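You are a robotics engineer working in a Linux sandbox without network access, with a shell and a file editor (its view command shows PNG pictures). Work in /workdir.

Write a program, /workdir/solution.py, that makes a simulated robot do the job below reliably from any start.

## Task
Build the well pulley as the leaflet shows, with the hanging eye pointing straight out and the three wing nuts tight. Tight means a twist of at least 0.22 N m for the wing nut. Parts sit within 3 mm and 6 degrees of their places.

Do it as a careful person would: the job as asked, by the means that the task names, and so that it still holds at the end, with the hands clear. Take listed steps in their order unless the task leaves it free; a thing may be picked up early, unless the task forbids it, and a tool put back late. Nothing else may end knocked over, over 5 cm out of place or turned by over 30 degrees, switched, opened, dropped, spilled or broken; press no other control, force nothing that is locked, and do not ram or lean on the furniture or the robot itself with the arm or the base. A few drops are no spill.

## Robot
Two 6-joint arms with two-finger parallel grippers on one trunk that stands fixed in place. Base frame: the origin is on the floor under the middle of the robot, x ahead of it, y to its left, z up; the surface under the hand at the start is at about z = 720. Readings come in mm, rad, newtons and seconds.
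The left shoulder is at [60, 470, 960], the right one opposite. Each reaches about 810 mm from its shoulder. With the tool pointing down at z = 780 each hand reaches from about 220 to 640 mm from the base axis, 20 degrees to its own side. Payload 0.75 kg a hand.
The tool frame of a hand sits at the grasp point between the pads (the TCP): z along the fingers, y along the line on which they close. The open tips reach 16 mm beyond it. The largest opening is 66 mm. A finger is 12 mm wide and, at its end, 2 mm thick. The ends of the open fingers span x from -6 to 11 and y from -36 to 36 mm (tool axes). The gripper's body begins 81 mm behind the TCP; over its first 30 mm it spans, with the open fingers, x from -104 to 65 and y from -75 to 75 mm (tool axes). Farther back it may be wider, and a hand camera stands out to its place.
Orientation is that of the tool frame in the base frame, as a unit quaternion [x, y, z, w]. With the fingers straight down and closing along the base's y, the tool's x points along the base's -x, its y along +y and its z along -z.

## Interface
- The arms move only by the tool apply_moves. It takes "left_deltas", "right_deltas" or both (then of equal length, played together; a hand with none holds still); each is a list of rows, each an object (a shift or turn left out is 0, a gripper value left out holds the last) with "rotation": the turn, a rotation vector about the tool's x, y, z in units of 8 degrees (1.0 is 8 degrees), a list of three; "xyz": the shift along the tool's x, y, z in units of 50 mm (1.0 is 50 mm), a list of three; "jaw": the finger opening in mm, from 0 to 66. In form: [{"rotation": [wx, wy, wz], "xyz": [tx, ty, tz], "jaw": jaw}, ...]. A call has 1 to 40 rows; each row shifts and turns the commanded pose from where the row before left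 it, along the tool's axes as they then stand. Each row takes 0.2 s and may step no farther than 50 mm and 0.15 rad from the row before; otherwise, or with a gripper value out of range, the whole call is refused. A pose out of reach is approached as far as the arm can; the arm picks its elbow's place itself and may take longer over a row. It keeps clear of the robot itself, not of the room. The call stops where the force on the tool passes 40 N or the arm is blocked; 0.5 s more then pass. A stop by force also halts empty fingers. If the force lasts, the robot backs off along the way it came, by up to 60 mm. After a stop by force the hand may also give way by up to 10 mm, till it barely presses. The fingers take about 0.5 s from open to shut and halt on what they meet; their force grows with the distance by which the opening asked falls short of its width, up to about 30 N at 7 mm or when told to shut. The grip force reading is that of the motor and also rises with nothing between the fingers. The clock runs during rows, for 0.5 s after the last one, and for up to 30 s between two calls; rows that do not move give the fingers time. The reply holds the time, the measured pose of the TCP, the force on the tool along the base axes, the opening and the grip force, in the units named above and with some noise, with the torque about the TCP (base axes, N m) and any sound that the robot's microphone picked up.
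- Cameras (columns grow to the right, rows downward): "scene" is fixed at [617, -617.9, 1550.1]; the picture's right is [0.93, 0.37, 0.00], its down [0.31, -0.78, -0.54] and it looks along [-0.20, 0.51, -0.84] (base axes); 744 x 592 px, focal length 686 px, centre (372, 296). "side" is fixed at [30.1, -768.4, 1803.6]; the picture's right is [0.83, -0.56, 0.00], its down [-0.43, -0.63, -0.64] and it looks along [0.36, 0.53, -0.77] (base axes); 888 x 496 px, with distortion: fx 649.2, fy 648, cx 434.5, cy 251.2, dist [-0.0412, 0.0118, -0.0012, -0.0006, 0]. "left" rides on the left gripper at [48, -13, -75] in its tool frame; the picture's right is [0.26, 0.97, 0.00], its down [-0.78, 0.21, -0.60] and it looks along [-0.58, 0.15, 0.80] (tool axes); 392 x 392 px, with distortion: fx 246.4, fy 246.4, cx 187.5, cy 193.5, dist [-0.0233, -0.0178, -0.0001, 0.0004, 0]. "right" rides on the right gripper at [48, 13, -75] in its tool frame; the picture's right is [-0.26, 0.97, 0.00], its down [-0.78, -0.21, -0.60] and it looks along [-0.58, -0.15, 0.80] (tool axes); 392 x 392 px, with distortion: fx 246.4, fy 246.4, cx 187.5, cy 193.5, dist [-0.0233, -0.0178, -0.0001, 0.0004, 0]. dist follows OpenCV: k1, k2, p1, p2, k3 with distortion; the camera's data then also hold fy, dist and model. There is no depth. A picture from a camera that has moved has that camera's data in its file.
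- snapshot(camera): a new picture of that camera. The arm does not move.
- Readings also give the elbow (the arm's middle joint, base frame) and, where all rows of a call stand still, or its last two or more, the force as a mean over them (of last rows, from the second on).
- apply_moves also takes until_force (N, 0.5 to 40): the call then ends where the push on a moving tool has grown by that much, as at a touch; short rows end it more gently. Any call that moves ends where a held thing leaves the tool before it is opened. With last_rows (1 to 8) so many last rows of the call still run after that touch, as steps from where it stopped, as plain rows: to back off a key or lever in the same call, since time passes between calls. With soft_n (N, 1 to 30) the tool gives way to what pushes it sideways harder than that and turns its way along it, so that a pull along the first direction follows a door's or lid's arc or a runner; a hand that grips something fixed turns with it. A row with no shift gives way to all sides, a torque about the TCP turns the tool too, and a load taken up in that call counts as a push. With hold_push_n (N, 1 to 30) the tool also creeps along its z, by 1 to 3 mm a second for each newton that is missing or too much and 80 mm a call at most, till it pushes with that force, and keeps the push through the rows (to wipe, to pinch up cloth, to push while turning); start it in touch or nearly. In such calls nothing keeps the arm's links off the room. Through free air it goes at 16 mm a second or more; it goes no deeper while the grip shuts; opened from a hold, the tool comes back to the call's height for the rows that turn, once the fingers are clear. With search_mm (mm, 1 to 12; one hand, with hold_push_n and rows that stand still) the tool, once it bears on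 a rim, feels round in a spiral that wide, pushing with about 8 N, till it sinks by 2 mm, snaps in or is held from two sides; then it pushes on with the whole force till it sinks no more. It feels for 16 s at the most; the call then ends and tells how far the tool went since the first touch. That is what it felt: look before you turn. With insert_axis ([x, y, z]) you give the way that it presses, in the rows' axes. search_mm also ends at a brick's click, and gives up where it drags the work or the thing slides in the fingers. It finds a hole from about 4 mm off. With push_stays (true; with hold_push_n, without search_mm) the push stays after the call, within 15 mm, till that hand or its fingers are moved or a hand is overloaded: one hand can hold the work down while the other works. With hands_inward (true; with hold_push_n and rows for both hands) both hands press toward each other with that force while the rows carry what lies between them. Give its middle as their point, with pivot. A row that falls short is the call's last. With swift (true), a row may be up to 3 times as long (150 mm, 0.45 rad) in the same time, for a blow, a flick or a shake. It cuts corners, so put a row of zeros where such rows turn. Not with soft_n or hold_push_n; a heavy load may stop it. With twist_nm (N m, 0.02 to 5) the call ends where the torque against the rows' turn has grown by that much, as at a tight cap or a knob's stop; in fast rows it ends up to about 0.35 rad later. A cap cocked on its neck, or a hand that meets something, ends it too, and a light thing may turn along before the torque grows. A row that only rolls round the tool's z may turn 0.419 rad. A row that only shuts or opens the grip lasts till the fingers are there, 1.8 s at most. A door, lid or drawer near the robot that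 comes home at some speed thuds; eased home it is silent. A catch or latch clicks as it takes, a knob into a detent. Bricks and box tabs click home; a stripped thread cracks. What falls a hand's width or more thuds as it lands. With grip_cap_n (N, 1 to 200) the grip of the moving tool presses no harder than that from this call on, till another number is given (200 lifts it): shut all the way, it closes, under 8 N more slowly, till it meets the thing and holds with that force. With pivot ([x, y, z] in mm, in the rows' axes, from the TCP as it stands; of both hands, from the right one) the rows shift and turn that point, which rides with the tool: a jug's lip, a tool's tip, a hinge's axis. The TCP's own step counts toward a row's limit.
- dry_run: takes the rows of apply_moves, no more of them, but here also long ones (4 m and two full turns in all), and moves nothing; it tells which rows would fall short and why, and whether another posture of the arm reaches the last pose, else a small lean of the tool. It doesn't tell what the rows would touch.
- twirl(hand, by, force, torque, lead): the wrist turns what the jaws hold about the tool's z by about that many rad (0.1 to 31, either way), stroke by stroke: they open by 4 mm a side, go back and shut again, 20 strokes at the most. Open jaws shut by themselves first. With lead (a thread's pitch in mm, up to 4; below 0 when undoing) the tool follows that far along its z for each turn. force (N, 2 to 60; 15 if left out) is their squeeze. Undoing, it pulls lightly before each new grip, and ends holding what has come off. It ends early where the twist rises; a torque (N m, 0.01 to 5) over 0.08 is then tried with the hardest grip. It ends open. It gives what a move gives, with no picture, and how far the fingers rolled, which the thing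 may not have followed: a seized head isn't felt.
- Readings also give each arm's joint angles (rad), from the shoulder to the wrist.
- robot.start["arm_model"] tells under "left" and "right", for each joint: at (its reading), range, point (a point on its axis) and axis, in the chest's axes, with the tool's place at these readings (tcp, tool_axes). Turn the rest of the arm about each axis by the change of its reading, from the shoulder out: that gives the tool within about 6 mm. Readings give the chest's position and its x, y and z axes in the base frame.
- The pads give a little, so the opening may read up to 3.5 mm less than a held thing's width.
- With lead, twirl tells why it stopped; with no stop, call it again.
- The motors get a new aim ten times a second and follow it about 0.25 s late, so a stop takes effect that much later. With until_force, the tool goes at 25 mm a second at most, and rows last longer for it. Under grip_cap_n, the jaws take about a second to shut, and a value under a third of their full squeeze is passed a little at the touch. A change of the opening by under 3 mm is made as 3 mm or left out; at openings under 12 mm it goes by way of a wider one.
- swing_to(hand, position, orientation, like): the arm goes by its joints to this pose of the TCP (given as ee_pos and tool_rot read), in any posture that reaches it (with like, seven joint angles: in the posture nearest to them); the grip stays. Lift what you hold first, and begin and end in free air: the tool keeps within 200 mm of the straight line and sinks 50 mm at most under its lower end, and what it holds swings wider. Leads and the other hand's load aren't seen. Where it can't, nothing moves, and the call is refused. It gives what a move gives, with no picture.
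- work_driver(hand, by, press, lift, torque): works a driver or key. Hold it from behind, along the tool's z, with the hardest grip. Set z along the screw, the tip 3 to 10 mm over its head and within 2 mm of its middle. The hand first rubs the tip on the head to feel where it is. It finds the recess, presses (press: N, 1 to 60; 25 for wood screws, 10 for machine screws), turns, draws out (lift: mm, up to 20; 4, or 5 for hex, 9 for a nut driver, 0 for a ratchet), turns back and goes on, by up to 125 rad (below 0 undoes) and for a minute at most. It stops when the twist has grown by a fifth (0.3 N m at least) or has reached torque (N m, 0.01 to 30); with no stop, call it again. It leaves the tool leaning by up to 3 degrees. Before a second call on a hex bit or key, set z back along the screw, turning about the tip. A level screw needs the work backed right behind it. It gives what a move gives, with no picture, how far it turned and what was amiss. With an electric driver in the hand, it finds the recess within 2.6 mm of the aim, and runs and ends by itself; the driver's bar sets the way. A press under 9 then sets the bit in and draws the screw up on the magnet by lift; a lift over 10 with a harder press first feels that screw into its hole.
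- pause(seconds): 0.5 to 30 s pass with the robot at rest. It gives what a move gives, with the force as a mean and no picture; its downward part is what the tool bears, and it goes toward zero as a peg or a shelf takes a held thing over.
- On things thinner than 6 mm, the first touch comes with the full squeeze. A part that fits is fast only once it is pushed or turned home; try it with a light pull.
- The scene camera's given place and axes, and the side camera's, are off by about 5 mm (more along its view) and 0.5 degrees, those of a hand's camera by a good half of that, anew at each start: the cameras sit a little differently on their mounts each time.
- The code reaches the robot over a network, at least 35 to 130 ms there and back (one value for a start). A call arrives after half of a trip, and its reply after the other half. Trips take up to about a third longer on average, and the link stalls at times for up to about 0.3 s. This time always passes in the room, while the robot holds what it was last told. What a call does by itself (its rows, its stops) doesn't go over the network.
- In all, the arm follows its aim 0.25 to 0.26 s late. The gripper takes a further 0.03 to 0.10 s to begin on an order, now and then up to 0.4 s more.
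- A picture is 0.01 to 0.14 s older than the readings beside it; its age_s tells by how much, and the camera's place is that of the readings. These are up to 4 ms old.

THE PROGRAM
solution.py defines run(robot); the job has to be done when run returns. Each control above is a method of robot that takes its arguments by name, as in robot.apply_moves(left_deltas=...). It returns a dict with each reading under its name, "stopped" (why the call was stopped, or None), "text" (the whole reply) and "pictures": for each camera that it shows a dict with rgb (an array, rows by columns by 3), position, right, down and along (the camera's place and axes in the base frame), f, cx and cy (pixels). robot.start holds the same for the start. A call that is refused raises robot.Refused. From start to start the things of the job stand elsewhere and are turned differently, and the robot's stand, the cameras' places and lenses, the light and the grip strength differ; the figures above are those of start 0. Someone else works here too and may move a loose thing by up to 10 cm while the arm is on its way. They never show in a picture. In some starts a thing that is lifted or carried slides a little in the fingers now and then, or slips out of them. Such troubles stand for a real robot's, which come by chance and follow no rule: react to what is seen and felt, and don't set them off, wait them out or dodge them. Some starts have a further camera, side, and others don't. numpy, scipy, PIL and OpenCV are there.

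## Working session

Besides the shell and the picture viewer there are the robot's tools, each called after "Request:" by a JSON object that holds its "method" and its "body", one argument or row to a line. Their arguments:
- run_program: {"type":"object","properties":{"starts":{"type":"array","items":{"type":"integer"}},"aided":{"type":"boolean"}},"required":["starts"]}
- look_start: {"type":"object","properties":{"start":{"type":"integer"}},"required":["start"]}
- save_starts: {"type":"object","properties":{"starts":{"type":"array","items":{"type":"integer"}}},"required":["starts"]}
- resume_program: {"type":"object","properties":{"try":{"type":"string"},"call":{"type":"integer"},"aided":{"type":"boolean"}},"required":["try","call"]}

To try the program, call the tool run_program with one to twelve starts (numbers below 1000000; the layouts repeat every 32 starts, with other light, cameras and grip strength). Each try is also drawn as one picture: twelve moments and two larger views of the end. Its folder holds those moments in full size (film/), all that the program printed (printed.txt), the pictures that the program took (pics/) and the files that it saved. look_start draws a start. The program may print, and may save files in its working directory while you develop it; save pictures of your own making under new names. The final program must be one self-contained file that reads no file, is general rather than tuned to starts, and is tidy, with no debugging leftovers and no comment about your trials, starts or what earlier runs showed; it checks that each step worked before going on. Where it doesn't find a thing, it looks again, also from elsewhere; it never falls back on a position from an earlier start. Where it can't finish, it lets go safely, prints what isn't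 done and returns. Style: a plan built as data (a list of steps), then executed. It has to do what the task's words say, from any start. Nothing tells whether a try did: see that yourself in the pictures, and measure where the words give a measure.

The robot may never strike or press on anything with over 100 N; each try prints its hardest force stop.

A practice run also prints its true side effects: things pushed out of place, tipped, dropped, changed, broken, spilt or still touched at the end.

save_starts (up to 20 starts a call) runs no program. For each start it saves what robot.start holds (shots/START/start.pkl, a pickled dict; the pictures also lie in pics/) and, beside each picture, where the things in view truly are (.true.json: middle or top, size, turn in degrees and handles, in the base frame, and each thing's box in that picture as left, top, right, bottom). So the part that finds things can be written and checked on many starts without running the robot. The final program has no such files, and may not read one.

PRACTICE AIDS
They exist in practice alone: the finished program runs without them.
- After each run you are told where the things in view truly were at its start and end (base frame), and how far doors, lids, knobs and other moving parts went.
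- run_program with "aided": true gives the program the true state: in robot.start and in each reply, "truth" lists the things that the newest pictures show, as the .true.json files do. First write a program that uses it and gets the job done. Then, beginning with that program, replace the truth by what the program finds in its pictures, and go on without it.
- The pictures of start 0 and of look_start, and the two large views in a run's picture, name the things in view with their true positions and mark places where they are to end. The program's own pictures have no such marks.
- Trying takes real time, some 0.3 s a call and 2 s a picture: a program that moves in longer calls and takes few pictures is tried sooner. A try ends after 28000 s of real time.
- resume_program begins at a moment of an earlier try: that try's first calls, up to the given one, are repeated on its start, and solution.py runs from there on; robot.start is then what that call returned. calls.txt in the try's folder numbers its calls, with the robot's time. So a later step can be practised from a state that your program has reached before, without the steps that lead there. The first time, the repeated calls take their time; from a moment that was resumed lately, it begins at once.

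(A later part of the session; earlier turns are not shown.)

```bash
cd /workdir; cat src/p3_vision.py
```

```text
# ------------------------------------------------------------------------------------------------------ pictures

BINS = 8


def ramp(value, none, full):
    return np.clip((value - none) / (full - none), 0, 1)


# How well a colour (lightness, warmth, redness) suits a material.
TINTS = {
    "wood": lambda light, warm, red: ramp(warm, 0.35, 0.55) * ramp(2 * red - warm, 0.35, 0.1),
    "rubber": lambda light, warm, red: ramp(light, 1.42, 1.25) * ramp(warm, 0.3, 0.15),
    "red": lambda light, warm, red: ramp(2 * red - warm, 0.1, 0.35),
    "brass": lambda light, warm, red: ramp(warm, 0.8, 1.1) * ramp(warm - 2 * red, 0, 0.3),
    "black": lambda light, warm, red: ramp(light, 1.35, 1.05) * ramp(warm, 0.6, 0.4),
    "pale": lambda light, warm, red: ramp(light, 1.15, 1.4) * ramp(warm, 0.45, 0.25),
    "grey": lambda light, warm, red: ramp(light, 0.75, 0.95) * ramp(warm, 0.65, 0.4),
}


def camera_pose(picture):
    u, _, v = np.linalg.svd(np.array([picture["right"], picture["down"], picture["along"]], float).T)
    return Pose(vec(*picture["position"]), u @ v)


def sample(image, pixels, how=cv2.INTER_LINEAR):
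    """The image's values at a rows x columns x 2 array of pixel positions; zero outside."""
    return cv2.remap(image, pixels.astype(np.float32), None, how)


class View:
    """A picture, with the state of the arms when it was taken."""

    def __init__(self, name, picture, joints, jaws):
        self.name, self.joints, self.jaws = name, joints, jaws
        self.pose = camera_pose(picture)
        self.f = vec(picture["f"], picture.get("fy", picture["f"]))
        self.middle = vec(picture["cx"], picture["cy"]) - 0.5
        self.dist = vec(*picture.get("dist", np.zeros(5)))
        self.rgb = np.asarray(picture["rgb"])[..., :3]
        smooth = cv2.GaussianBlur(self.rgb.astype(np.float32), (0, 0), 0.8)
        logs = np.log(smooth + 14)
        # Lightness, warmth and redness; the last two hardly change in a shadow.
        self.colour = np.dstack([np.sqrt(smooth.mean(2) + 12) / 8, 1.2 * (logs[..., 0] - logs[..., 2]),
                                 1.2 * (logs[..., 0] - logs[..., 1])])
        self.free = np.zeros(self.rgb.shape[:2], np.uint8)
        self.free[2:-2, 2:-2] = 1
        self._ridges = None

    def pixels(self, points):
        local = self.pose.into(points)
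        xy = local[..., :2] / np.maximum(local[..., 2:], 1e-2)
        r2 = np.minimum((xy * xy).sum(-1, keepdims=True), 1.6)
        k1, k2, p1, p2, k3 = self.dist
        slant = 2 * (xy @ vec(p2, p1))[..., None]
        return self.f * (xy * (1 + r2 * (k1 + r2 * (k2 + r2 * k3)) + slant) + r2 * vec(p2, p1)) + self.middle

    def gradients(self, points):
        """How column and row change with the place of each point: n x 2 x 3."""
        local = self.pose.into(points)
        g = np.zeros((len(points), 2, 3))
        g[:, 0, 0] = g[:, 1, 1] = 1
        g[:, :, 2] = -local[:, :2] / local[:, 2:]
        return (g * self.f[:, None] / local[:, 2, None, None]) @ self.pose.R.T

    def shows(self, points):
        """Which points lie in the picture, and not behind the hand's own fingers."""
        u = np.rint(np.clip(self.pixels(points), 0, vec(*self.free.shape[::-1]) - 1)).astype(int)
        return (self.free[u[..., 1], u[..., 0]] > 0) & (self.pose.into(points)[..., 2] > 20)

    def ridges(self):
        """How strong an edge of each direction is at each pixel, from 0 to 1."""
        if self._ridges is None:
            gx, gy = (cv2.Sobel(self.colour, -1, *order, scale=1 / 8) for order in ((1, 0), (0, 1)))
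            xx, xy, yy = (gx * gx).sum(2), (gx * gy).sum(2), (gy * gy).sum(2)
            total = xx + yy + 1e-9
            strength = np.clip((np.sqrt(total) - 0.012) / 0.05, 0, 1)
            self._ridges = np.array([
                strength * ((xx * c * c + 2 * xy * c * s + yy * s * s) / total) ** 3
                for c, s, _ in map(level, np.arange(BINS) * np.pi / BINS)], np.float32)
        return self._ridges

    def edge_support(self, pixels, normals):
        """The strength of an edge with each normal at pixel positions (... x n x 2)."""
        height, width = self.free.shape
        bins = np.rint(np.arctan2(normals[:, 1], normals[:, 0]) * BINS / np.pi).astype(int) % BINS
        column = np.clip(pixels[..., 0] + 0.5, 0, width - 1).astype(int)
        row = np.clip(pixels[..., 1] + 0.5, 0, height - 1).astype(int)
        return self.ridges()[bins, row, column]

    def tint(self, material):
        return TINTS[material](*np.moveaxis(self.colour, 2, 0))

    def wood_edges(self, pixels, normals, reach):
        """How far along each outward normal the wood ends for good, and how clearly."""
        steps = np.arange(-reach - 8, reach + 8) + 0.5
        grid = pixels[:, None] + steps[:, None] * normals[:, None]
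        wood, free = sample(self.tint("wood"), grid), sample(self.free, grid, 0) > 0
        means = np.lib.stride_tricks.sliding_window_view((wood - 0.5) * free, 8, 1).mean(2)
        beyond = np.cumsum((wood * free)[:, ::-1], 1)[:, ::-1]
        drops = means[:, :-8] - means[:, 8:] - 0.2 * np.c_[beyond[:, 16:], 0 * beyond[:, 0]]
        return drops.argmax(1) - reach, ramp(drops.max(1), 0.5, 0.75), np.zeros(len(pixels))

    def nearest_edges(self, pixels, normals, reach):
        """How far along each normal the nearest clear edge lies, how clear it is, and its step in lightness."""
        steps = np.arange(-reach - 1, reach + 1.01, 0.5)
        grid = pixels[:, None] + steps[:, None] * normals[:, None]
        sideways = (normals[:, ::-1] * (-1, 1))[:, None]
        profile = sum(sample(self.colour, grid + k * sideways) for k in (-1, 0, 1)) / 3
        slopes = profile[:, 2:] - profile[:, :-2]
        size, steps = norm(slopes, axis=2), steps[1:-1]
        inner = size[:, 1:-1]
        peaks = (inner > size[:, 2:]) & (inner >= size[:, :-2]) & (sample(self.free, grid[:, 2:-2], 0) > 0)
        scores = peaks * np.sqrt(np.minimum(inner, 0.15)) * np.exp(-0.5 * (steps[1:-1] / (0.8 * reach)) ** 2)
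        i, j = np.arange(len(pixels)), scores.argmax(1) + 1
        before, at, after = size[i, j - 1], size[i, j], size[i, j + 1]
        offsets = steps[j] + np.clip(0.25 * (before - after) / np.minimum(before - 2 * at + after, -1e-9), -0.5, 0.5)
        return offsets, np.clip((at - 0.015) / 0.05, 0, 1) * (scores.max(1) > 0), slopes[i, j, 0]


@dataclass
class Edges:
    """The outline of one thing in one picture."""
    points: np.ndarray
    pixels: np.ndarray
    normals: np.ndarray
    gradients: np.ndarray
    outer: np.ndarray
    weights: np.ndarray


def edges_in(view, shape, pose, hiders=()):
    """The edges of a shape that a view should show; hiders are (shape, pose) pairs that may be in the way."""
    points, tangents, outward, lengths = shape.outline(pose.into(view.pose.p))
    points = pose.out(points)
    keep = view.shows(points)
    for other, where in hiders:
        if keep.any():
            keep[keep] = ~other.hides(where.into(points[keep]), where.into(view.pose.p), 0.6)
    points = points[keep]
    gradients = view.gradients(points)
    along = np.einsum("nij,nj->ni", gradients, tangents[keep] @ pose.R.T)
    normals = unit(along)[:, ::-1] * (-1, 1)
    side = np.einsum("ni,nij,nj->n", normals, gradients, outward[keep] @ pose.R.T)
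    normals[side < 0] *= -1
    return Edges(points, view.pixels(points), normals, gradients, side != 0, norm(along, axis=1) * lengths[keep])


# --------------------------------------------------------------------------------------------------- the tracker

class Thing:
    """Something in the room. Its pose is kept in the axes of its holder: a hand, another thing or none."""

    def __init__(self, kind, slot):
        self.kind, self.shape, self.slot = kind, SHAPES[kind], slot
        self.pose = None
        self.holder = None
        self.origin = None     # the pose from which it was last taken
        self.tries = 0
        self.support = 0.0     # the share of its outline that the last pictures bore out
        self.shown = 0.0       # the length of that outline in pixels


def twist_about_origin(centre):
    """Turns a shift and a turn about a centre into the same motion about the origin."""
    return np.block([[np.eye(3), skew(centre)], [np.zeros((3, 3)), np.eye(3)]])


class Tracker:
    """An iterated Kalman filter over the errors of the arms and the poses of the things."""

    CORRELATION = 25.0     # edge pixels that count as one measurement
    EDGE_NOISE = 0.4

    def __init__(self, arms, kinds):
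        self.arms = arms
        width = len(Arm.SPREAD)
        self.arm_slots = {name: slice(i * width, (i + 1) * width) for i, name in enumerate(arms)}
        # Blur makes light areas look larger, by an amount of each camera's own.
        self.glow_slots = {name: 2 * width + i for i, name in enumerate(arms)}
        self.glow = dict.fromkeys(arms, 0.0)
        first = 2 * width + 2
        self.things = [Thing(kind, slice(first + 6 * i, first + 6 * i + 6)) for i, kind in enumerate(kinds)]
        self.cov = np.diag(np.r_[Arm.SPREAD, Arm.SPREAD, 0.4, 0.4, np.ones(6 * len(kinds))] ** 2)

    def known(self):
        return [thing for thing in self.things if thing.pose is not None and getattr(thing.holder, "pose", 0) is not None]

    def pose_of(self, thing, joints):
        holder = thing.holder
        if holder is None:
            return thing.pose
        return (holder.true(joints[holder.name]) if isinstance(holder, Arm) else self.pose_of(holder, joints)) @ thing.pose

    def put(self, thing, pose, spread, holder=None, seen_by=None):
        """Starts a thing's estimate afresh; spread holds the doubts in its three shifts and three turns.

        A loose thing also shares the errors of the view that it was seen by.
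        """
        thing.pose, thing.holder = pose, holder
        shared = np.zeros((6, len(self.cov)))
        if seen_by is not None:
            shared = twist_about_origin(-pose.out(thing.shape.centre)) @ self.aim(seen_by) * (vec(*spread) > 0.002)[:, None]
        self.cov[thing.slot, :] = shared @ self.cov
        self.cov[:, thing.slot] = self.cov[thing.slot, :].T
        self.cov[thing.slot, thing.slot] = shared @ self.cov @ shared.T + np.diag(vec(*spread) ** 2)

    def state(self):
        return ([arm.errors.copy() for arm in self.arms.values()], dict(self.glow), self.cov.copy(),
                [(thing.pose, thing.support, thing.shown) for thing in self.things])

    def restore(self, state):
        errors, glow, cov, fits = state
        self.glow, self.cov = dict(glow), cov.copy()
        for arm, saved in zip(self.arms.values(), errors):
            arm.errors = saved.copy()
        for thing, fit in zip(self.things, fits):
            thing.pose, thing.support, thing.shown = fit

    def doubt(self, thing, spread):
        self.cov[thing.slot, thing.slot] += np.diag(vec(*spread) ** 2)

    def arm_moved(self, name, travel):
        """What was learnt about the arm's error at one place fades with the way that it has gone (mm)."""
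        keep = np.exp(-travel / 80)
        first = self.arm_slots[name].start
        rest = slice(first + Arm.REST.start, first + Arm.REST.stop)
        self.arms[name].errors[Arm.REST] *= keep
        self.cov[rest, :] *= keep
        self.cov[:, rest] *= keep
        self.cov[rest, rest] += np.diag(Arm.SPREAD[Arm.REST] ** 2) * (1 - keep * keep)

    def _tool_twists(self, name, q):
        tool, columns = self.arms[name].true(q, twists=True)
        twists = np.zeros((6, len(self.cov)))
        first = self.arm_slots[name].start
        twists[:, first:first + columns.shape[1]] = twist_about_origin(tool.p) @ columns
        return tool, twists

    def aim(self, view):
        """Puts a hand's view where its camera truly is; returns how that changes with the filter's state."""
        tool, twists = self._tool_twists(view.name, view.joints[view.name])
        view.pose = tool @ self.arms[view.name].true_mount()
        last = self.arm_slots[view.name].stop
        twists[:, last - 6:last] = twist_about_origin(view.pose.p) @ np.kron(np.eye(2), tool.R)
        return twists

    def _thing_twists(self, thing, joints):
        holder = thing.holder
        if holder is None:
            frame, twists = flat(Z * 0), np.zeros((6, len(self.cov)))
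        elif isinstance(holder, Arm):
            frame, twists = self._tool_twists(holder.name, joints[holder.name])
        else:
            frame, twists = self._thing_twists(holder, joints)
        pose = frame @ thing.pose
        twists[:, thing.slot] = twist_about_origin(pose.out(thing.shape.centre)) @ np.kron(np.eye(2), frame.R)
        return pose, twists

    def _apply(self, change):
        for name, arm in self.arms.items():
            arm.errors += change[self.arm_slots[name]]
            self.glow[name] += change[self.glow_slots[name]]
        for thing in self.known():
            twist = change[thing.slot]
            thing.pose = thing.pose.turned(rot(twist[3:]), thing.pose.out(thing.shape.centre)).shifted(twist[:3])

    def fingers(self, name, view):
        tool = self.arms[name].true(view.joints[name])
        return [(shape, tool.shifted(tool.R[:, 1] * side * view.jaws[name] / 2)) for side, shape in FINGERS.items()]

    def mask_fingers(self, view):
        self.aim(view)
        covered = np.zeros_like(view.free)
        for shape, pose in self.fingers(view.name, view):
            for solid in shape.solids:
                points = np.linspace(solid[:, None], solid[None], 9).reshape(-1, 3)
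                points = pose.out(points)
                points = points[view.pose.into(points)[:, 2] > 4]
                if len(points):
                    outline = cv2.convexHull(np.clip(view.pixels(points), -3000, 3000).astype(np.int32))
                    cv2.fillConvexPoly(covered, outline, 1)
        dark = cv2.morphologyEx((view.colour[..., 0] < 1.05).astype(np.uint8), cv2.MORPH_OPEN, np.ones((3, 3)))
        covered |= cv2.dilate(covered, np.ones((11, 11))) & dark
        view.free &= 1 - cv2.dilate(covered, np.ones((5, 5)))

    def hiders(self, view, but=None):
        pairs = [(thing.shape, self.pose_of(thing, view.joints)) for thing in self.known() if thing is not but]
        return pairs + [pair for name in self.arms if name != view.name for pair in self.fingers(name, view)]

    def _outlines(self, views, things):
        """For each view and thing: the edges, and how they move with the filter's state."""
        found = []
        for view in views:
            camera = self.aim(view)
            hiders = self.hiders(view)
            own = {id(thing): i for i, thing in enumerate(self.known())}
            for thing in things:
                pose, twists = self._thing_twists(thing, view.joints)
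                centre = view.pose.into(pose.out(thing.shape.centre))
                if norm(centre) - thing.shape.radius > 380 or centre[2] + thing.shape.radius < 0.6 * norm(centre):
                    continue
                others = [pair for i, pair in enumerate(hiders) if i != own[id(thing)]]
                edges = edges_in(view, thing.shape, pose, others)
                if edges.weights.sum() > 25:
                    found.append((view, thing, edges, twists - camera))
        return found

    @staticmethod
    def _pixel_twists(edges):
        """How each edge point moves in the picture with a motion about the origin: n x 2 x 6."""
        return np.concatenate([edges.gradients, cross(edges.points[:, None], edges.gradients)], axis=2)

    def _search(self, outlines):
        """The change of state that lays the outlines best on edges, along the three most doubtful directions."""
        values, vectors = np.linalg.eigh(self.cov)
        root = vectors * np.sqrt(np.maximum(values, 0))
        picked = [np.arange(len(edges.points))[::1 + len(edges.points) // 90] for _, _, edges, _ in outlines]
        moves = [self._pixel_twists(edges)[i] @ (twists @ root) for (_, _, edges, twists), i in zip(outlines, picked)]
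        across = np.vstack([np.einsum("ni,nik->nk", edges.normals[i], move)
                            for (_, _, edges, _), i, move in zip(outlines, picked, moves)])
        squares, directions = np.linalg.eigh(across.T @ across / len(across))
        sizes, directions = np.sqrt(np.abs(squares[::-1])), directions.T[::-1]
        if sizes[0] < 0.9:
            return np.zeros(len(root)), sizes[0]
        counts = np.clip(np.ceil(sizes[:3] * 2.8 / 1.2), 0, (16, 14, 6)).astype(int)
        grid = np.stack(np.meshgrid(*[np.linspace(-2.8, 2.8, 2 * n + 1) * (n > 0) for n in counts]), -1).reshape(-1, 3)
        grid = grid[norm(grid, axis=1) < 3.3]
        scores = np.zeros(len(grid))
        for (view, _, edges, _), i, move in zip(outlines, picked, moves):
            pixels = edges.pixels[i] + np.einsum("nik,gk->gni", move @ directions[:3].T, grid)
            scores += view.edge_support(pixels, edges.normals[i]).mean(1) * np.sqrt(edges.weights.sum())
        best = grid[np.argmax(scores * np.exp(-0.01 * (grid ** 2).sum(1)))]
        return root @ (best @ directions[:3]), sizes[0]

    def _measure(self, outlines, reach):
        """The measured offsets of the outlines' points, with their weights and how they depend on the state."""
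        rows = []
        for view, thing, edges, twists in outlines:
            if reach > 8:
                offsets, clarity, lighter = view.wood_edges(edges.pixels, edges.normals, reach)
                clarity *= edges.outer
            else:
                offsets, clarity, lighter = view.nearest_edges(edges.pixels, edges.normals, reach)
            weights = edges.weights / self.CORRELATION / self.EDGE_NOISE ** 2
            pairs = cKDTree(edges.pixels).query_pairs(3.5, output_type="ndarray")
            apart = np.abs(((edges.pixels[pairs[:, 0]] - edges.pixels[pairs[:, 1]]) * edges.normals[pairs[:, 0]]).sum(1))
            weights[np.unique(pairs[apart > 1.2])] *= 0.25
            glow = -np.clip(lighter / 0.12, -1, 1)
            columns = np.c_[np.einsum("ni,nik->nk", edges.normals, self._pixel_twists(edges)), glow]
            states = np.vstack([twists, np.eye(1, len(self.cov), self.glow_slots[view.name])])
            rows.append((thing, offsets - glow * self.glow[view.name], clarity, weights, columns, states, edges))
        return rows

    def update(self, views, things=None, rough=False):
        """Fits things (all known ones, unless named) to pictures. One that the pictures don't bear out is left.

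        A rough fit, of the boards alone, may begin far off and goes by their colour at first.
        """
        things = [thing for thing in (self.known() if things is None else things) if thing.kind != "leaflet"]
        for thing in things:
            thing.support = thing.shown = 0.0
        while things:
            saved = self.state()
            self.cov = self._fit(views, things, rough)
            doubted = [thing for thing in things if thing.shown > 0 and thing.support < 0.3]
            if not doubted:
                break
            verdicts = [(thing.support, thing.shown) for thing in doubted]
            self.restore(saved)
            for thing, verdict in zip(doubted, verdicts):
                thing.support, thing.shown = verdict
            things = [thing for thing in things if thing not in doubted]
        for view in views:
            self.aim(view)

    def _fit(self, views, things, rough):
        outlines = self._outlines(views, things)
        if not outlines:
            return self.cov
        total, doubt = (np.zeros(len(self.cov)), 5) if rough else self._search(outlines)
        self._apply(total)
        for reach in [45, 30, 20, 12] * rough + [8, 6] * bool(doubt > 6) + [5, 4] * bool(doubt > 2) + [3, 2, 2]:
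            rows = self._measure(self._outlines(views, things), reach)
            change = np.zeros(len(total))
            for _ in range(4):
                information, pull = np.zeros_like(self.cov), np.zeros(len(total))
                for _, offsets, clarity, weights, columns, states, _ in rows:
                    misfit = (offsets - columns @ (states @ change)) / (0.4 * reach)
                    weighted = columns.T * (weights * clarity / (1 + misfit ** 2) ** 2 * (2 / reach) ** 2)
                    information += states.T @ (weighted @ columns) @ states
                    pull += states.T @ (weighted @ offsets)
                cov = np.linalg.solve(np.eye(len(total)) + self.cov @ information, self.cov)
                change = cov @ (pull + information @ total) - total
            self._apply(change)
            total = total + change
        for thing in things:
            fits = [(edges.weights, clarity * (np.abs(offsets - columns @ (states @ change)) < 1.2))
                    for owner, offsets, clarity, _, columns, states, edges in rows if owner is thing]
            thing.shown = sum(lengths.sum() for lengths, _ in fits)
            thing.support = sum(lengths @ good for lengths, good in fits) / max(thing.shown, 1)
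        return (cov + cov.T) / 2
```

```bash
cd /workdir; cat src/p4_motion.py src/p5_planning.py
```

```text
# -------------------------------------------------------------------------------------------------------- motion

class Trouble(Exception):
    """A step went wrong; the message says what was seen or felt."""


class Hand(Arm):
    """An arm with its command. Friction leaves each joint short of its aim, so the aim is made to lead it."""

    FRICTION = vec(0.14, 1.1, 0.45, 0.2, 0.2, 0.2) * DEG
    SCATTER = vec(0.03, 0.12, 0.08, 0.08, 0.06, 0.1) * DEG
    LEAST_STEP = vec(0.012, 0.05, 0.05, 0.04, 0.035, 0.1) * DEG

    def __init__(self, start, name):
        super().__init__(start, name)
        self.command = self.read(start)
        self.q = self.inverse(self.command)
        self.aim = self.q.copy()
        self.way = np.zeros(6)                              # the direction in which each joint was last sent
        self.drag = np.c_[np.zeros(6), self.FRICTION]       # for each joint: the lead's middle and its half width
        self.drag_cov = np.array([np.diag([(0.3 * DEG + 0.2 * f) ** 2, (0.2 * f) ** 2]) for f in self.FRICTION])
        self.width = self.gripped = start[f"{name}_grip_width"]
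        self.sent, self.travel = np.zeros(6, bool), 0.0     # the joints that the last move sent, and its length
        self.grip_force = start[f"{name}_finger_force"]
        self.force = vec(*start[f"{name}_ft_force"])
        self.torque = vec(*start[f"{name}_wrist_torque"])

    @property
    def tool(self):
        return self.true(self.q)

    def lead(self, q, way):
        return self.drag[:, 0] + self.drag[:, 1] * way + vec(0, -0.8 * DEG * self.load(q)[0], 0, 0, 0, 0)

    def learn(self, sent, travel):
        """Learns the leads from where the joints that were sent have come to rest in free air."""
        misses = self.aim - self.q - self.lead(self.q, self.way)
        for j in np.flatnonzero(sent):
            cov, row = self.drag_cov[j], vec(1, self.way[j])
            cov[0, 0] += self.SCATTER[j] ** 2 * (0.7 + travel / 20)
            gain = cov @ row / (row @ cov @ row + self.SCATTER[j] ** 2)
            self.drag[j] += gain * np.clip(misses[j], -1.5 * DEG, 1.5 * DEG)
            cov -= np.outer(gain, row @ cov)
        self.drag[:, 1] = np.clip(self.drag[:, 1], 0.4 * self.FRICTION, 2 * self.FRICTION)

    def aims_for(self, path):
        """The aims that make the joints follow a path, and which joints it moves."""
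        aims, aim, here, sent = [], self.aim, self.q.copy(), np.zeros(6, bool)
        for q in path:
            moves = np.abs(q - here) > self.LEAST_STEP
            self.way[moves] = np.sign(q - here)[moves]
            here[moves] = q[moves]
            aim = np.where(moves, np.clip(q + self.lead(q, self.way), self.LOW - 0.04, self.HIGH + 0.025), aim)
            aims.append(aim)
            sent |= moves
        return aims, sent

    def rows_for(self, aims):
        """The rows that take the command through these aims."""
        rows = []
        for aim in aims:
            step = self.command.inv() @ self.forward(aim)
            roll_only = np.abs(aim - self.aim)[:5].max() < 1e-9
            count = int(max(norm(step.p) / 44, norm(rotvec(step.R)) / (0.41 if roll_only else 0.14))) + 1
            for between_aim in np.linspace(self.aim, aim, count + 1)[1:]:
                pose = self.forward(between_aim)
                step, self.command = self.command.inv() @ pose, pose
                rows.append({"xyz": (step.p / 50).round(6).tolist(),
                             "rotation": (rotvec(step.R) / (8 * DEG)).round(6).tolist()})
            self.aim = aim
        return rows

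    def restart(self):
        """After a call that ended early, the command lies about where the tool is."""
        self.aim, self.way = self.q.copy(), np.zeros(6)
        self.command = self.forward(self.q)
        self.unsettle()

    def unsettle(self):
        """Has the leads learnt anew, as when the load has changed."""
        self.drag_cov[:, 0, 0] += (0.5 * self.FRICTION) ** 2

    def correction(self, goal, point, slack):
        """Joints that bring a point of the tool to its place at goal, sparing the stiff joints where they can.

        Slack is the error that matters little: sideways, in height and in angle.
        """
        tool, twists = self.true(self.q, twists=True)
        jacobian = twists[:, :6].copy()
        jacobian[:3] -= skew(tool.R @ point) @ jacobian[3:]
        weights = 1 / np.repeat(slack, (2, 1, 3))
        error = np.r_[goal.out(point) - tool.out(point), rotvec(goal.R @ tool.R.T)] * weights
        jacobian *= weights[:, None]
        used = np.ones(6, bool)
        for _ in range(6):
            step = np.zeros(6)
            a = jacobian[:, used]
            step[used] = np.linalg.solve(a.T @ a + np.diag((6 * self.FRICTION[used] / DEG) ** 2), a.T @ error)
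            least = self.LEAST_STEP * np.where(step * self.way < 0, vec(1.5, 3, 3, 1.5, 1.5, 2), 1.01)
            short = np.where(used, np.abs(step) / least, np.inf)
            if short.min() >= 1:
                break
            used[short.argmin()] = False
        return self.q + step * used


class Rig:
    """The robot with its two hands and what is known of the room."""

    def __init__(self, robot, kinds):
        self.robot = robot
        self.hands = {name: Hand(robot.start, name) for name in ("left", "right")}
        self.left, self.right = self.hands.values()
        self.tracker = Tracker(self.hands, kinds)
        self.reply = robot.start

    def joints(self):
        return {name: hand.q for name, hand in self.hands.items()}

    def where(self, thing):
        return self.tracker.pose_of(thing, self.joints())

    def _note_joints(self, hand, q):
        before, after = hand.forward(hand.q), hand.forward(q)
        hand.q = q
        travel = norm(after.p - before.p) + 100 * norm(rotvec(after.R @ before.R.T))
        self.tracker.arm_moved(hand.name, travel)
        return travel

    def note(self, reply):
        self.reply = reply
        for name, hand in self.hands.items():
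            hand.width, hand.grip_force = reply[f"{name}_grip_width"], reply[f"{name}_finger_force"]
            hand.force, hand.torque = vec(*reply[f"{name}_ft_force"]), vec(*reply[f"{name}_wrist_torque"])
            hand.travel = self._note_joints(hand, hand.inverse(hand.read(reply)))

    def send(self, hand, rows, **options):
        for first in range(0, len(rows), 40):
            self.note(self.robot.apply_moves(**{f"{hand.name}_deltas": rows[first:first + 40]}, **options))
            if self.reply["stopped"]:
                hand.restart()
                raise Trouble(f"the {hand.name} hand stopped: {self.reply['stopped']}")

    def follow(self, hand, path, jaw=None, rest=1, free=True):
        """Takes the joints along a path, a row for each of its points. In free air the leads are learnt."""
        aims, hand.sent = hand.aims_for(path)
        rows = hand.rows_for(aims) + [{} for _ in range(rest)]
        if jaw is not None:
            rows[0]["jaw"] = float(jaw)
        self.send(hand, rows)
        if free:
            hand.learn(hand.sent, hand.travel)

    def straight(self, hand, goal, pace=20.0, **options):
        """Takes the tool in a straight line to a true pose, at about pace mm a row."""
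        start = hand.tool
        length = norm(goal.p - start.p) + 200 * norm(rotvec(goal.R @ start.R.T))
        self.follow(hand, [hand.solve(start.toward(goal, share)) for share in eased(length / pace)], **options)

    def settle(self, hand, goal, point=Z * 14, within=(0.4, 1.0), tries=8, free=True):
        """Corrects the tool till a point of it is within so many mm of its place, sideways and in height."""
        for attempt in range(tries + 1):
            miss = hand.tool.out(point) - goal.out(point)
            turned = norm(rotvec(goal.R @ hand.tool.R.T))
            if norm(miss[:2]) < within[0] and abs(miss[2]) < within[1] and turned < 2 * DEG:
                return True
            if attempt < tries:
                self.follow(hand, [hand.correction(goal, point, (within[0] / 2, within[1], 0.8 * DEG))], free=free)
        return False

    def set_jaw(self, hand, width, **options):
        self.send(hand, [{"jaw": float(width)}, {}], **options)

    def view(self, hand):
        picture = self.robot.snapshot(camera=hand.name)["pictures"][hand.name]
        self._note_joints(hand, hand.inverse(camera_pose(picture) @ hand.mount.inv()))
        view = View(hand.name, picture, self.joints(), {name: each.width for name, each in self.hands.items()})
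        self.tracker.mask_fingers(view)
        return view

    def look(self, hand, things=None):
        view = self.view(hand)
        self.tracker.update([view], things)
        return view


def eased(steps):
    """Shares of a way, from the first step to 1, with shorter steps at both ends."""
    if steps < 2.5:
        return np.linspace(0, 1, int(steps) + 2)[1:]
    t = np.linspace(0, 1, int(steps * 1.3) + 3)[1:]
    return 0.4 * t + 0.6 * t * t * (3 - 2 * t)


# ------------------------------------------------------------------------------------------------------ planning

PAD = vec(3, 0, 11)     # the point of the tool at which things are held
SPARE = 13.0            # how much wider than a thing the fingers are opened
SPINS = stack([flat(Z * 0, a) for a in np.arange(24) * 15 * DEG])


class Room:
    """What a hand has to keep clear of: the table and some (shape, pose) pairs; and poses that have served it ill."""

    def __init__(self, pairs, shunned=()):
        self.pairs, self.shunned = pairs, shunned
        self.cloud = np.vstack([Z * 0] + [pose.out(shape.cloud) for shape, pose in pairs])

    CELL, CORNER, CELLS = 2.0, vec(150, -850), (400, 850)

    def _cells(self, points):
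        cells = np.rint((points[..., :2] - self.CORNER) / self.CELL).astype(int)
        return tuple(np.clip(cells[..., i], 0, self.CELLS[i] - 1) for i in (0, 1))

    @cached_property
    def relief(self):
        """The height of the room over a grid on the table."""
        relief = np.full(self.CELLS, TABLE)
        for shape, pose in self.pairs:
            for solid, planes in zip(shape.solids, shape.planes_by_solid):
                window = tuple(slice(cells.min(), cells.max() + 1) for cells in self._cells(pose.out(solid)))
                places = np.moveaxis(np.mgrid[window], 0, -1) * self.CELL + self.CORNER - pose.p[:2]
                normals = planes[:, :3] @ pose.R.T
                upward = normals[:, 2] > 0
                limits = -(places @ normals[:, :2].T + planes[:, 3]) / (normals[:, 2] + np.where(upward, 1e-6, -1e-6))
                top, bottom = limits[..., upward].min(-1), limits[..., ~upward].max(-1)
                relief[window] = np.maximum(relief[window], np.where(top > bottom, top + pose.p[2], 0))
        return relief

    def height(self, points):
        return self.relief[self._cells(points)]

    def rough_costs(self, hand, tools, grip, fall=0.0):
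        """The costs of many poses of a hand; infinite also where its body or open fingers lie well in the relief."""
        costs = pose_costs(hand, tools)
        for pose in self.shunned:
            costs += 1.5 * np.exp(-((tools.p - pose.p) ** 2).sum(1) / 200 - ((tools.R - pose.R) ** 2).sum((1, 2)) / 0.3)
        some = np.flatnonzero(np.isfinite(costs))
        fingers = [shape.cloud[::9] + Y * side * grip.openings[1] / 2 for side, shape in FINGERS.items()]
        for probes, least in ((np.vstack(fingers), -4), (BODY.cloud[::4], 3)):
            points = probes @ tools.R[some].transpose(0, 2, 1) + tools.p[some, None]
            fits = (points[..., 2] + fall - self.height(points)).min(1, initial=np.inf) > least
            costs[some[~fits]], some = np.inf, some[fits]
        return costs

    def gap(self, shape, pose, far=30.0):
        """The least distance of a shape from the room, up to far."""
        points, centre = pose.out(shape.cloud), pose.out(shape.centre)
        gap = min(far, points[:, 2].min() - TABLE)
        for other, where in self.pairs:
            near = norm(points - where.out(other.centre), axis=1) < other.radius + gap
            if near.any():
                gap = min(gap, other.distance(where.into(points[near])).min())
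        near = (((self.cloud - centre) ** 2).sum(1) < (shape.radius + gap) ** 2) & (self.cloud[:, 2] > points[:, 2].min() - gap)
        return min(gap, shape.distance(pose.into(self.cloud[near])).min()) if near.any() else gap

    def finger_gap(self, tool, *openings, far=8.0):
        return min(self.gap(shape, tool.shifted(tool.R[:, 1] * side * opening / 2), far)
                   for side, shape in FINGERS.items() for opening in openings)

    def crowding(self, tool, openings):
        """How little room the hand has at a pose: zero for plenty, infinite where it would touch."""
        body = self.gap(BODY, tool, 20)
        if body < 3.5 or self.finger_gap(tool.shifted(Z * 1.5), *openings) < 1:
            return np.inf
        return (20 - body) / 16 + (6 - self.finger_gap(tool.shifted(Z * 5), *openings, far=6)) / 4


@dataclass
class Grip:
    """A way to hold a thing: the tool's pose in the thing's axes, and the width between the fingers."""
    tool: Pose
    width: float
    cost: float = 0.0

    @property
    def openings(self):
        return self.width, min(self.width + SPARE, 66)


def grips_at(kind, height, width, reach, azimuths=(0,), cost=0.0):
    """Grips across a thing's axis, swung about the closing line by up to reach degrees from straight above."""
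    own = Room([(SHAPES[kind], flat(Z * 1000))])
    turns = [hand_axes((azimuth + 90) * DEG, swing_by * DEG) for azimuth in azimuths for swing_by in range(-reach, reach + 1, 6)]
    grips = [Grip(Pose(Z * height - R @ PAD, R), width, cost) for R in turns]
    return [grip for grip in grips if own.finger_gap(grip.tool.shifted(Z * 1000), width + 4, far=1) > 0.3]


def grip_by_ends(length):
    R = np.array([X, Z, -Y]).T
    return [Grip(Pose(Z * length / 2 - R @ PAD, R), length, 1.0)]


def likes(kind):
    """The motions that leave a thing of this kind looking as it did."""
    flip = Pose(Z * SHAPES[kind].corners[:, 2].max(), rot(X * np.pi))
    spins = SPINS[::{"eye": 24, "studded strap": 24, "nut": 12, "drilled strap": 12, "wheel": 6}.get(kind, 1)]
    if kind in ("nut", "studded strap"):
        return spins
    flipped = flip @ spins
    return Pose(np.vstack([spins.p, flipped.p]), np.vstack([spins.R, flipped.R]))


ROUND_ABOUT = range(0, 360, 30)
GRIPS = {
    "studded strap": grips_at("studded strap", 38, 8, 42, ROUND_ABOUT),
    "drilled strap": grips_at("drilled strap", 2.5, 44, 48, (90,)),
    "washer": grips_at("washer", 2.5, 28, 48),
    "bush": grips_at("bush", 19.5, 16, 90) + grip_by_ends(27),
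    "sleeve": grips_at("sleeve", 27, 16, 90) + grips_at("sleeve", 17.5, 16, 90, cost=1.0) + grip_by_ends(35),
    "wheel": grips_at("wheel", 23, 30, 42, range(0, 90, 15)),
    "eye": grips_at("eye", 28.5, 21, 60, ROUND_ABOUT),
    "nut": grips_at("nut", 14, 39, 180) + grips_at("nut", 7, 15, 48, (90,), cost=1.5),
}


@dataclass
class Reach:
    """A pose of a thing that a hand can serve: which one of those offered, how far above it, and the cost."""
    cost: float
    index: int
    rise: float


def cheapest(costs, judge, limit=np.inf, patience=25):
    """The best of some candidates with these least costs; judge(index) gives the further cost and the rise."""
    best = None
    for index in np.argsort(costs)[:patience]:
        if not costs[index] < limit:
            break
        further, rise = judge(index)
        if costs[index] + further < limit:
            best = Reach(costs[index] + further, index, rise)
            limit = best.cost - 0.05
    return best


def pose_costs(hand, tools):
    """The cost of each pose, as far as the arm alone tells it; the closing line should lie level."""
    lean = np.abs(tools.R[:, 2, 1])
    return (np.maximum(hand.strain(tools), hand.strain(tools.shifted(Z * 25)))
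            + np.where((lean < 0.65) & (tools.axis[:, 2] < -0.45), (lean / 0.3) ** 2, np.inf))


def least_tilts(hand, points):
    """How far the fingers have to point away from the shoulder for their tips to reach each point."""
    tilts, length = np.arange(0, 61, 1) * DEG, hand.palm + 16
    offsets = (points - hand.shoulder)[..., None, :]
    wrists = np.hypot(norm(offsets[..., :2], axis=-1) - length * np.sin(tilts), offsets[..., 2] + length * np.cos(tilts))
    reach = abs(hand.upper + hand.fore * np.exp(0.46j))
    return tilts[np.minimum((np.minimum.accumulate(wrists, -1) > reach).sum(-1), len(tilts) - 1)]


def upright_tool(hand, place, yaw, point, roll):
    """The most upright pose with a point of the tool at a place and its x along yaw or against it.

    Of the two, it is the one at which the wrist is nearer to a roll.
    """
    lean = rot(cross(level(heading(place - hand.shoulder)), Z) * least_tilts(hand, place))
    tools = [Pose(place - R @ point, R) for R in (lean @ hand_axes(yaw), lean @ hand_axes(yaw + np.pi))]
    return min(tools, key=lambda tool: abs(hand.solve(tool)[5] - roll))


def plan_taking(hand, room, grip, poses, limit=np.inf):
    """At which of a thing's like poses a grip takes it best. Close over a surface, the fingers stay a little higher."""
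    tools = poses @ grip.tool

    def judge(index):
        rise = np.clip(0.3 - room.finger_gap(tools[index], *grip.openings, far=1), 0, 3)
        return rise / 4 + room.crowding(tools[index].shifted(Z * rise), grip.openings), rise

    return cheapest(room.rough_costs(hand, tools, grip, 2), judge, limit)


@dataclass
class Goals:
    """Poses in which a thing may be left, with their costs, and how far above them it may be let go."""
    poses: Pose
    costs: np.ndarray
    fall: float = 0.0


def plan_leaving(hand, room, grip, goals, limit=np.inf):
    """In which of the goals a grip leaves a thing best, and how far above it the fingers have to open."""
    tools = goals.poses @ grip.tool

    def judge(index):
        rises = np.r_[0:min(goals.fall, 5):1.5, 6:goals.fall:4, goals.fall]
        best = room.crowding(tools[index].shifted(Z * goals.fall), grip.openings) + goals.fall / 20, goals.fall
        for rise in rises[:-1]:
            if np.isfinite(best[0]) and rise / 20 < best[0]:
                best = min(best, (room.crowding(tools[index].shifted(Z * rise), grip.openings) + rise / 20, rise))
        return best

    return cheapest(room.rough_costs(hand, tools, grip, goals.fall) + goals.costs, judge, limit)


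@dataclass
class Transfer:
    """How a hand can take a thing to one of some goals; its grip holds for the thing's pose as it is tracked."""
    cost: float
    hand: Hand
    like: Pose
    grip: Grip
    rise: float


def plan_transfer(hands, room, kind, pose, goals, limit):
    """The best way to take a thing from a pose to a goal with one grip, or None."""
    alike = likes(kind)
    poses = pose @ alike
    options = [(grip.cost + pose_costs(hand, poses @ grip.tool).min(), hand, grip) for hand in hands for grip in GRIPS[kind]]
    best = None
    for least, hand, grip in sorted(options, key=lambda option: option[0]):
        least_leave = (pose_costs(hand, goals.poses @ grip.tool) + goals.costs).min(initial=np.inf) if least < limit else 0
        take = least + least_leave < limit and plan_taking(hand, room, grip, poses, limit - grip.cost - least_leave)
        leave = take and plan_leaving(hand, room, grip, goals, limit - grip.cost - take.cost)
        if leave:
            best = Transfer(grip.cost + take.cost + leave.cost, hand, alike[take.index], grip, take.rise)
            limit = best.cost - 0.05
    return best


def free_spots(room, grounds, radius):
    """Points on the mat and the boards with level, free ground about them."""
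    around = np.array([Z * 0] + [level(a) * r for r in np.arange(radius + 6, 0, -4) for a in np.arange(0, 6.28, 4 / r)])
    under = np.array([level(a) * 17 for a in np.arange(8) * np.pi / 4])
    spots = []
    for shape, pose in grounds:
        x, y, z = shape.solids[0].max(0)
        for spot in pose.out(np.array([(a, b, z) for a in np.arange(20 - x, x, 20) for b in np.arange(20 - y, y, 20)])):
            if room.height(spot + around).max() < spot[2] + 1.5 and room.height(spot + under).min() > spot[2] - 1.5:
                spots.append(spot)
    return np.array(spots).reshape(-1, 3)


def goals_at(spots, kind, tilts):
    """The poses of a thing on spots, turned any way and tilted about its x; tilts maps degrees to costs."""
    shape = SHAPES[kind]
    R = np.vstack([SPINS.R @ rot(X * tilt * DEG) for tilt in tilts])
    offsets = -R @ shape.centre - np.outer((R[:, 2] @ (shape.corners - shape.centre).T).min(1), Z)
    poses = Pose((spots[:, None] + offsets).reshape(-1, 3), np.tile(R, (len(spots), 1, 1)))
    return Goals(poses, np.tile(np.repeat(vec(*tilts.values()), len(SPINS.p)), len(spots)), 1.5)


OUTLOOKS = np.array([hand_axes(yaw * DEG, tilt * DEG) for yaw in range(0, 360, 20) for tilt in (-30, -15, 0, 15)])


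def plan_look(hands, room, point, distance, sights):
    """A hand and a pose from which it sees a point, as far as can be from some earlier lines of sight."""
    def option(hand):
        sight = OUTLOOKS @ hand.mount.R @ unit(vec(0, -0.2, 1))
        tools = Pose(point - sight * distance - OUTLOOKS @ hand.mount.p, OUTLOOKS)
        alike = sum(np.exp(-((sight - earlier) ** 2).sum(1) / 0.25) for earlier in sights)
        effort = np.abs((hand.inverse(tools) - hand.q) * vec(1, 1, 1, 0.3, 0.3, 0.15)).max(1)

        def judge(index):
            eye, tool = point - sight[index] * distance, tools[index]
            blocked = sum(shape.hides(pose.into(point[None]), pose.into(eye), 4)[0] for shape, pose in room.pairs)
            cramped = room.gap(BODY, tool) < 20 or room.finger_gap(tool, 66, far=20) < 15
            return np.inf if cramped else 3.0 * blocked, 0

        reach = cheapest(hand.strain(tools) + 3 * alike + 0.5 * effort, judge, patience=60)
        return (reach.cost, hand, tools[reach.index], sight[reach.index]) if reach else (np.inf, None, None, None)

    return min(map(option, hands), key=lambda found: found[0])[1:]


def plan_way(hand, room, goal, load=None):
    """A path of the joints to goal that arches over the room. The load is the held (shape, pose in the tool)."""
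    def gap(q):
        tool = hand.true(q)
        gaps = [room.gap(BODY, tool), room.finger_gap(tool, hand.width, far=30)]
        return min(gaps + [room.gap(load[0], tool @ load[1])] if load else gaps)

    def path(arch, shares):
        height = np.clip(np.minimum(shares, 1 - shares) / 0.25, 0, 1) * (arch > 0)
        along = shares if arch == 0 else np.clip((shares - 0.1) / 0.8, 0, 1)
        return hand.q + np.outer(along, goal - hand.q) - np.outer(np.sin(height * np.pi / 2), vec(0, arch, 0, 0, 0, 0))

    length = np.abs((goal - hand.q) * vec(550, 550, 450, 220, 220, 190)).max()
    ends, best = (gap(hand.q), gap(goal)), None
    for arch in (0, 0.07, 0.15, 0.25, 0.4, 0.6):
        steps = (length + 1100 * arch) / 26
        shares = np.linspace(0, 1, int(steps * 1.3) + 3)[1:-1]
        from_ends = np.outer(steps * 26 / 3, [1]) * np.c_[shares, 1 - shares]
        needed = np.minimum(22, (np.array(ends) - 2 + from_ends / 2).min(1))
        lack = max(need - gap(q) for need, q in zip(needed, path(arch, shares)))
        if best is None or lack < best[0] - 2:
            best = lack, path(arch, eased(steps))
        if lack <= 0:
            break
    if best[0] > 16:
        raise Trouble(f"the {hand.name} hand finds no free way")
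    return best[1]
```

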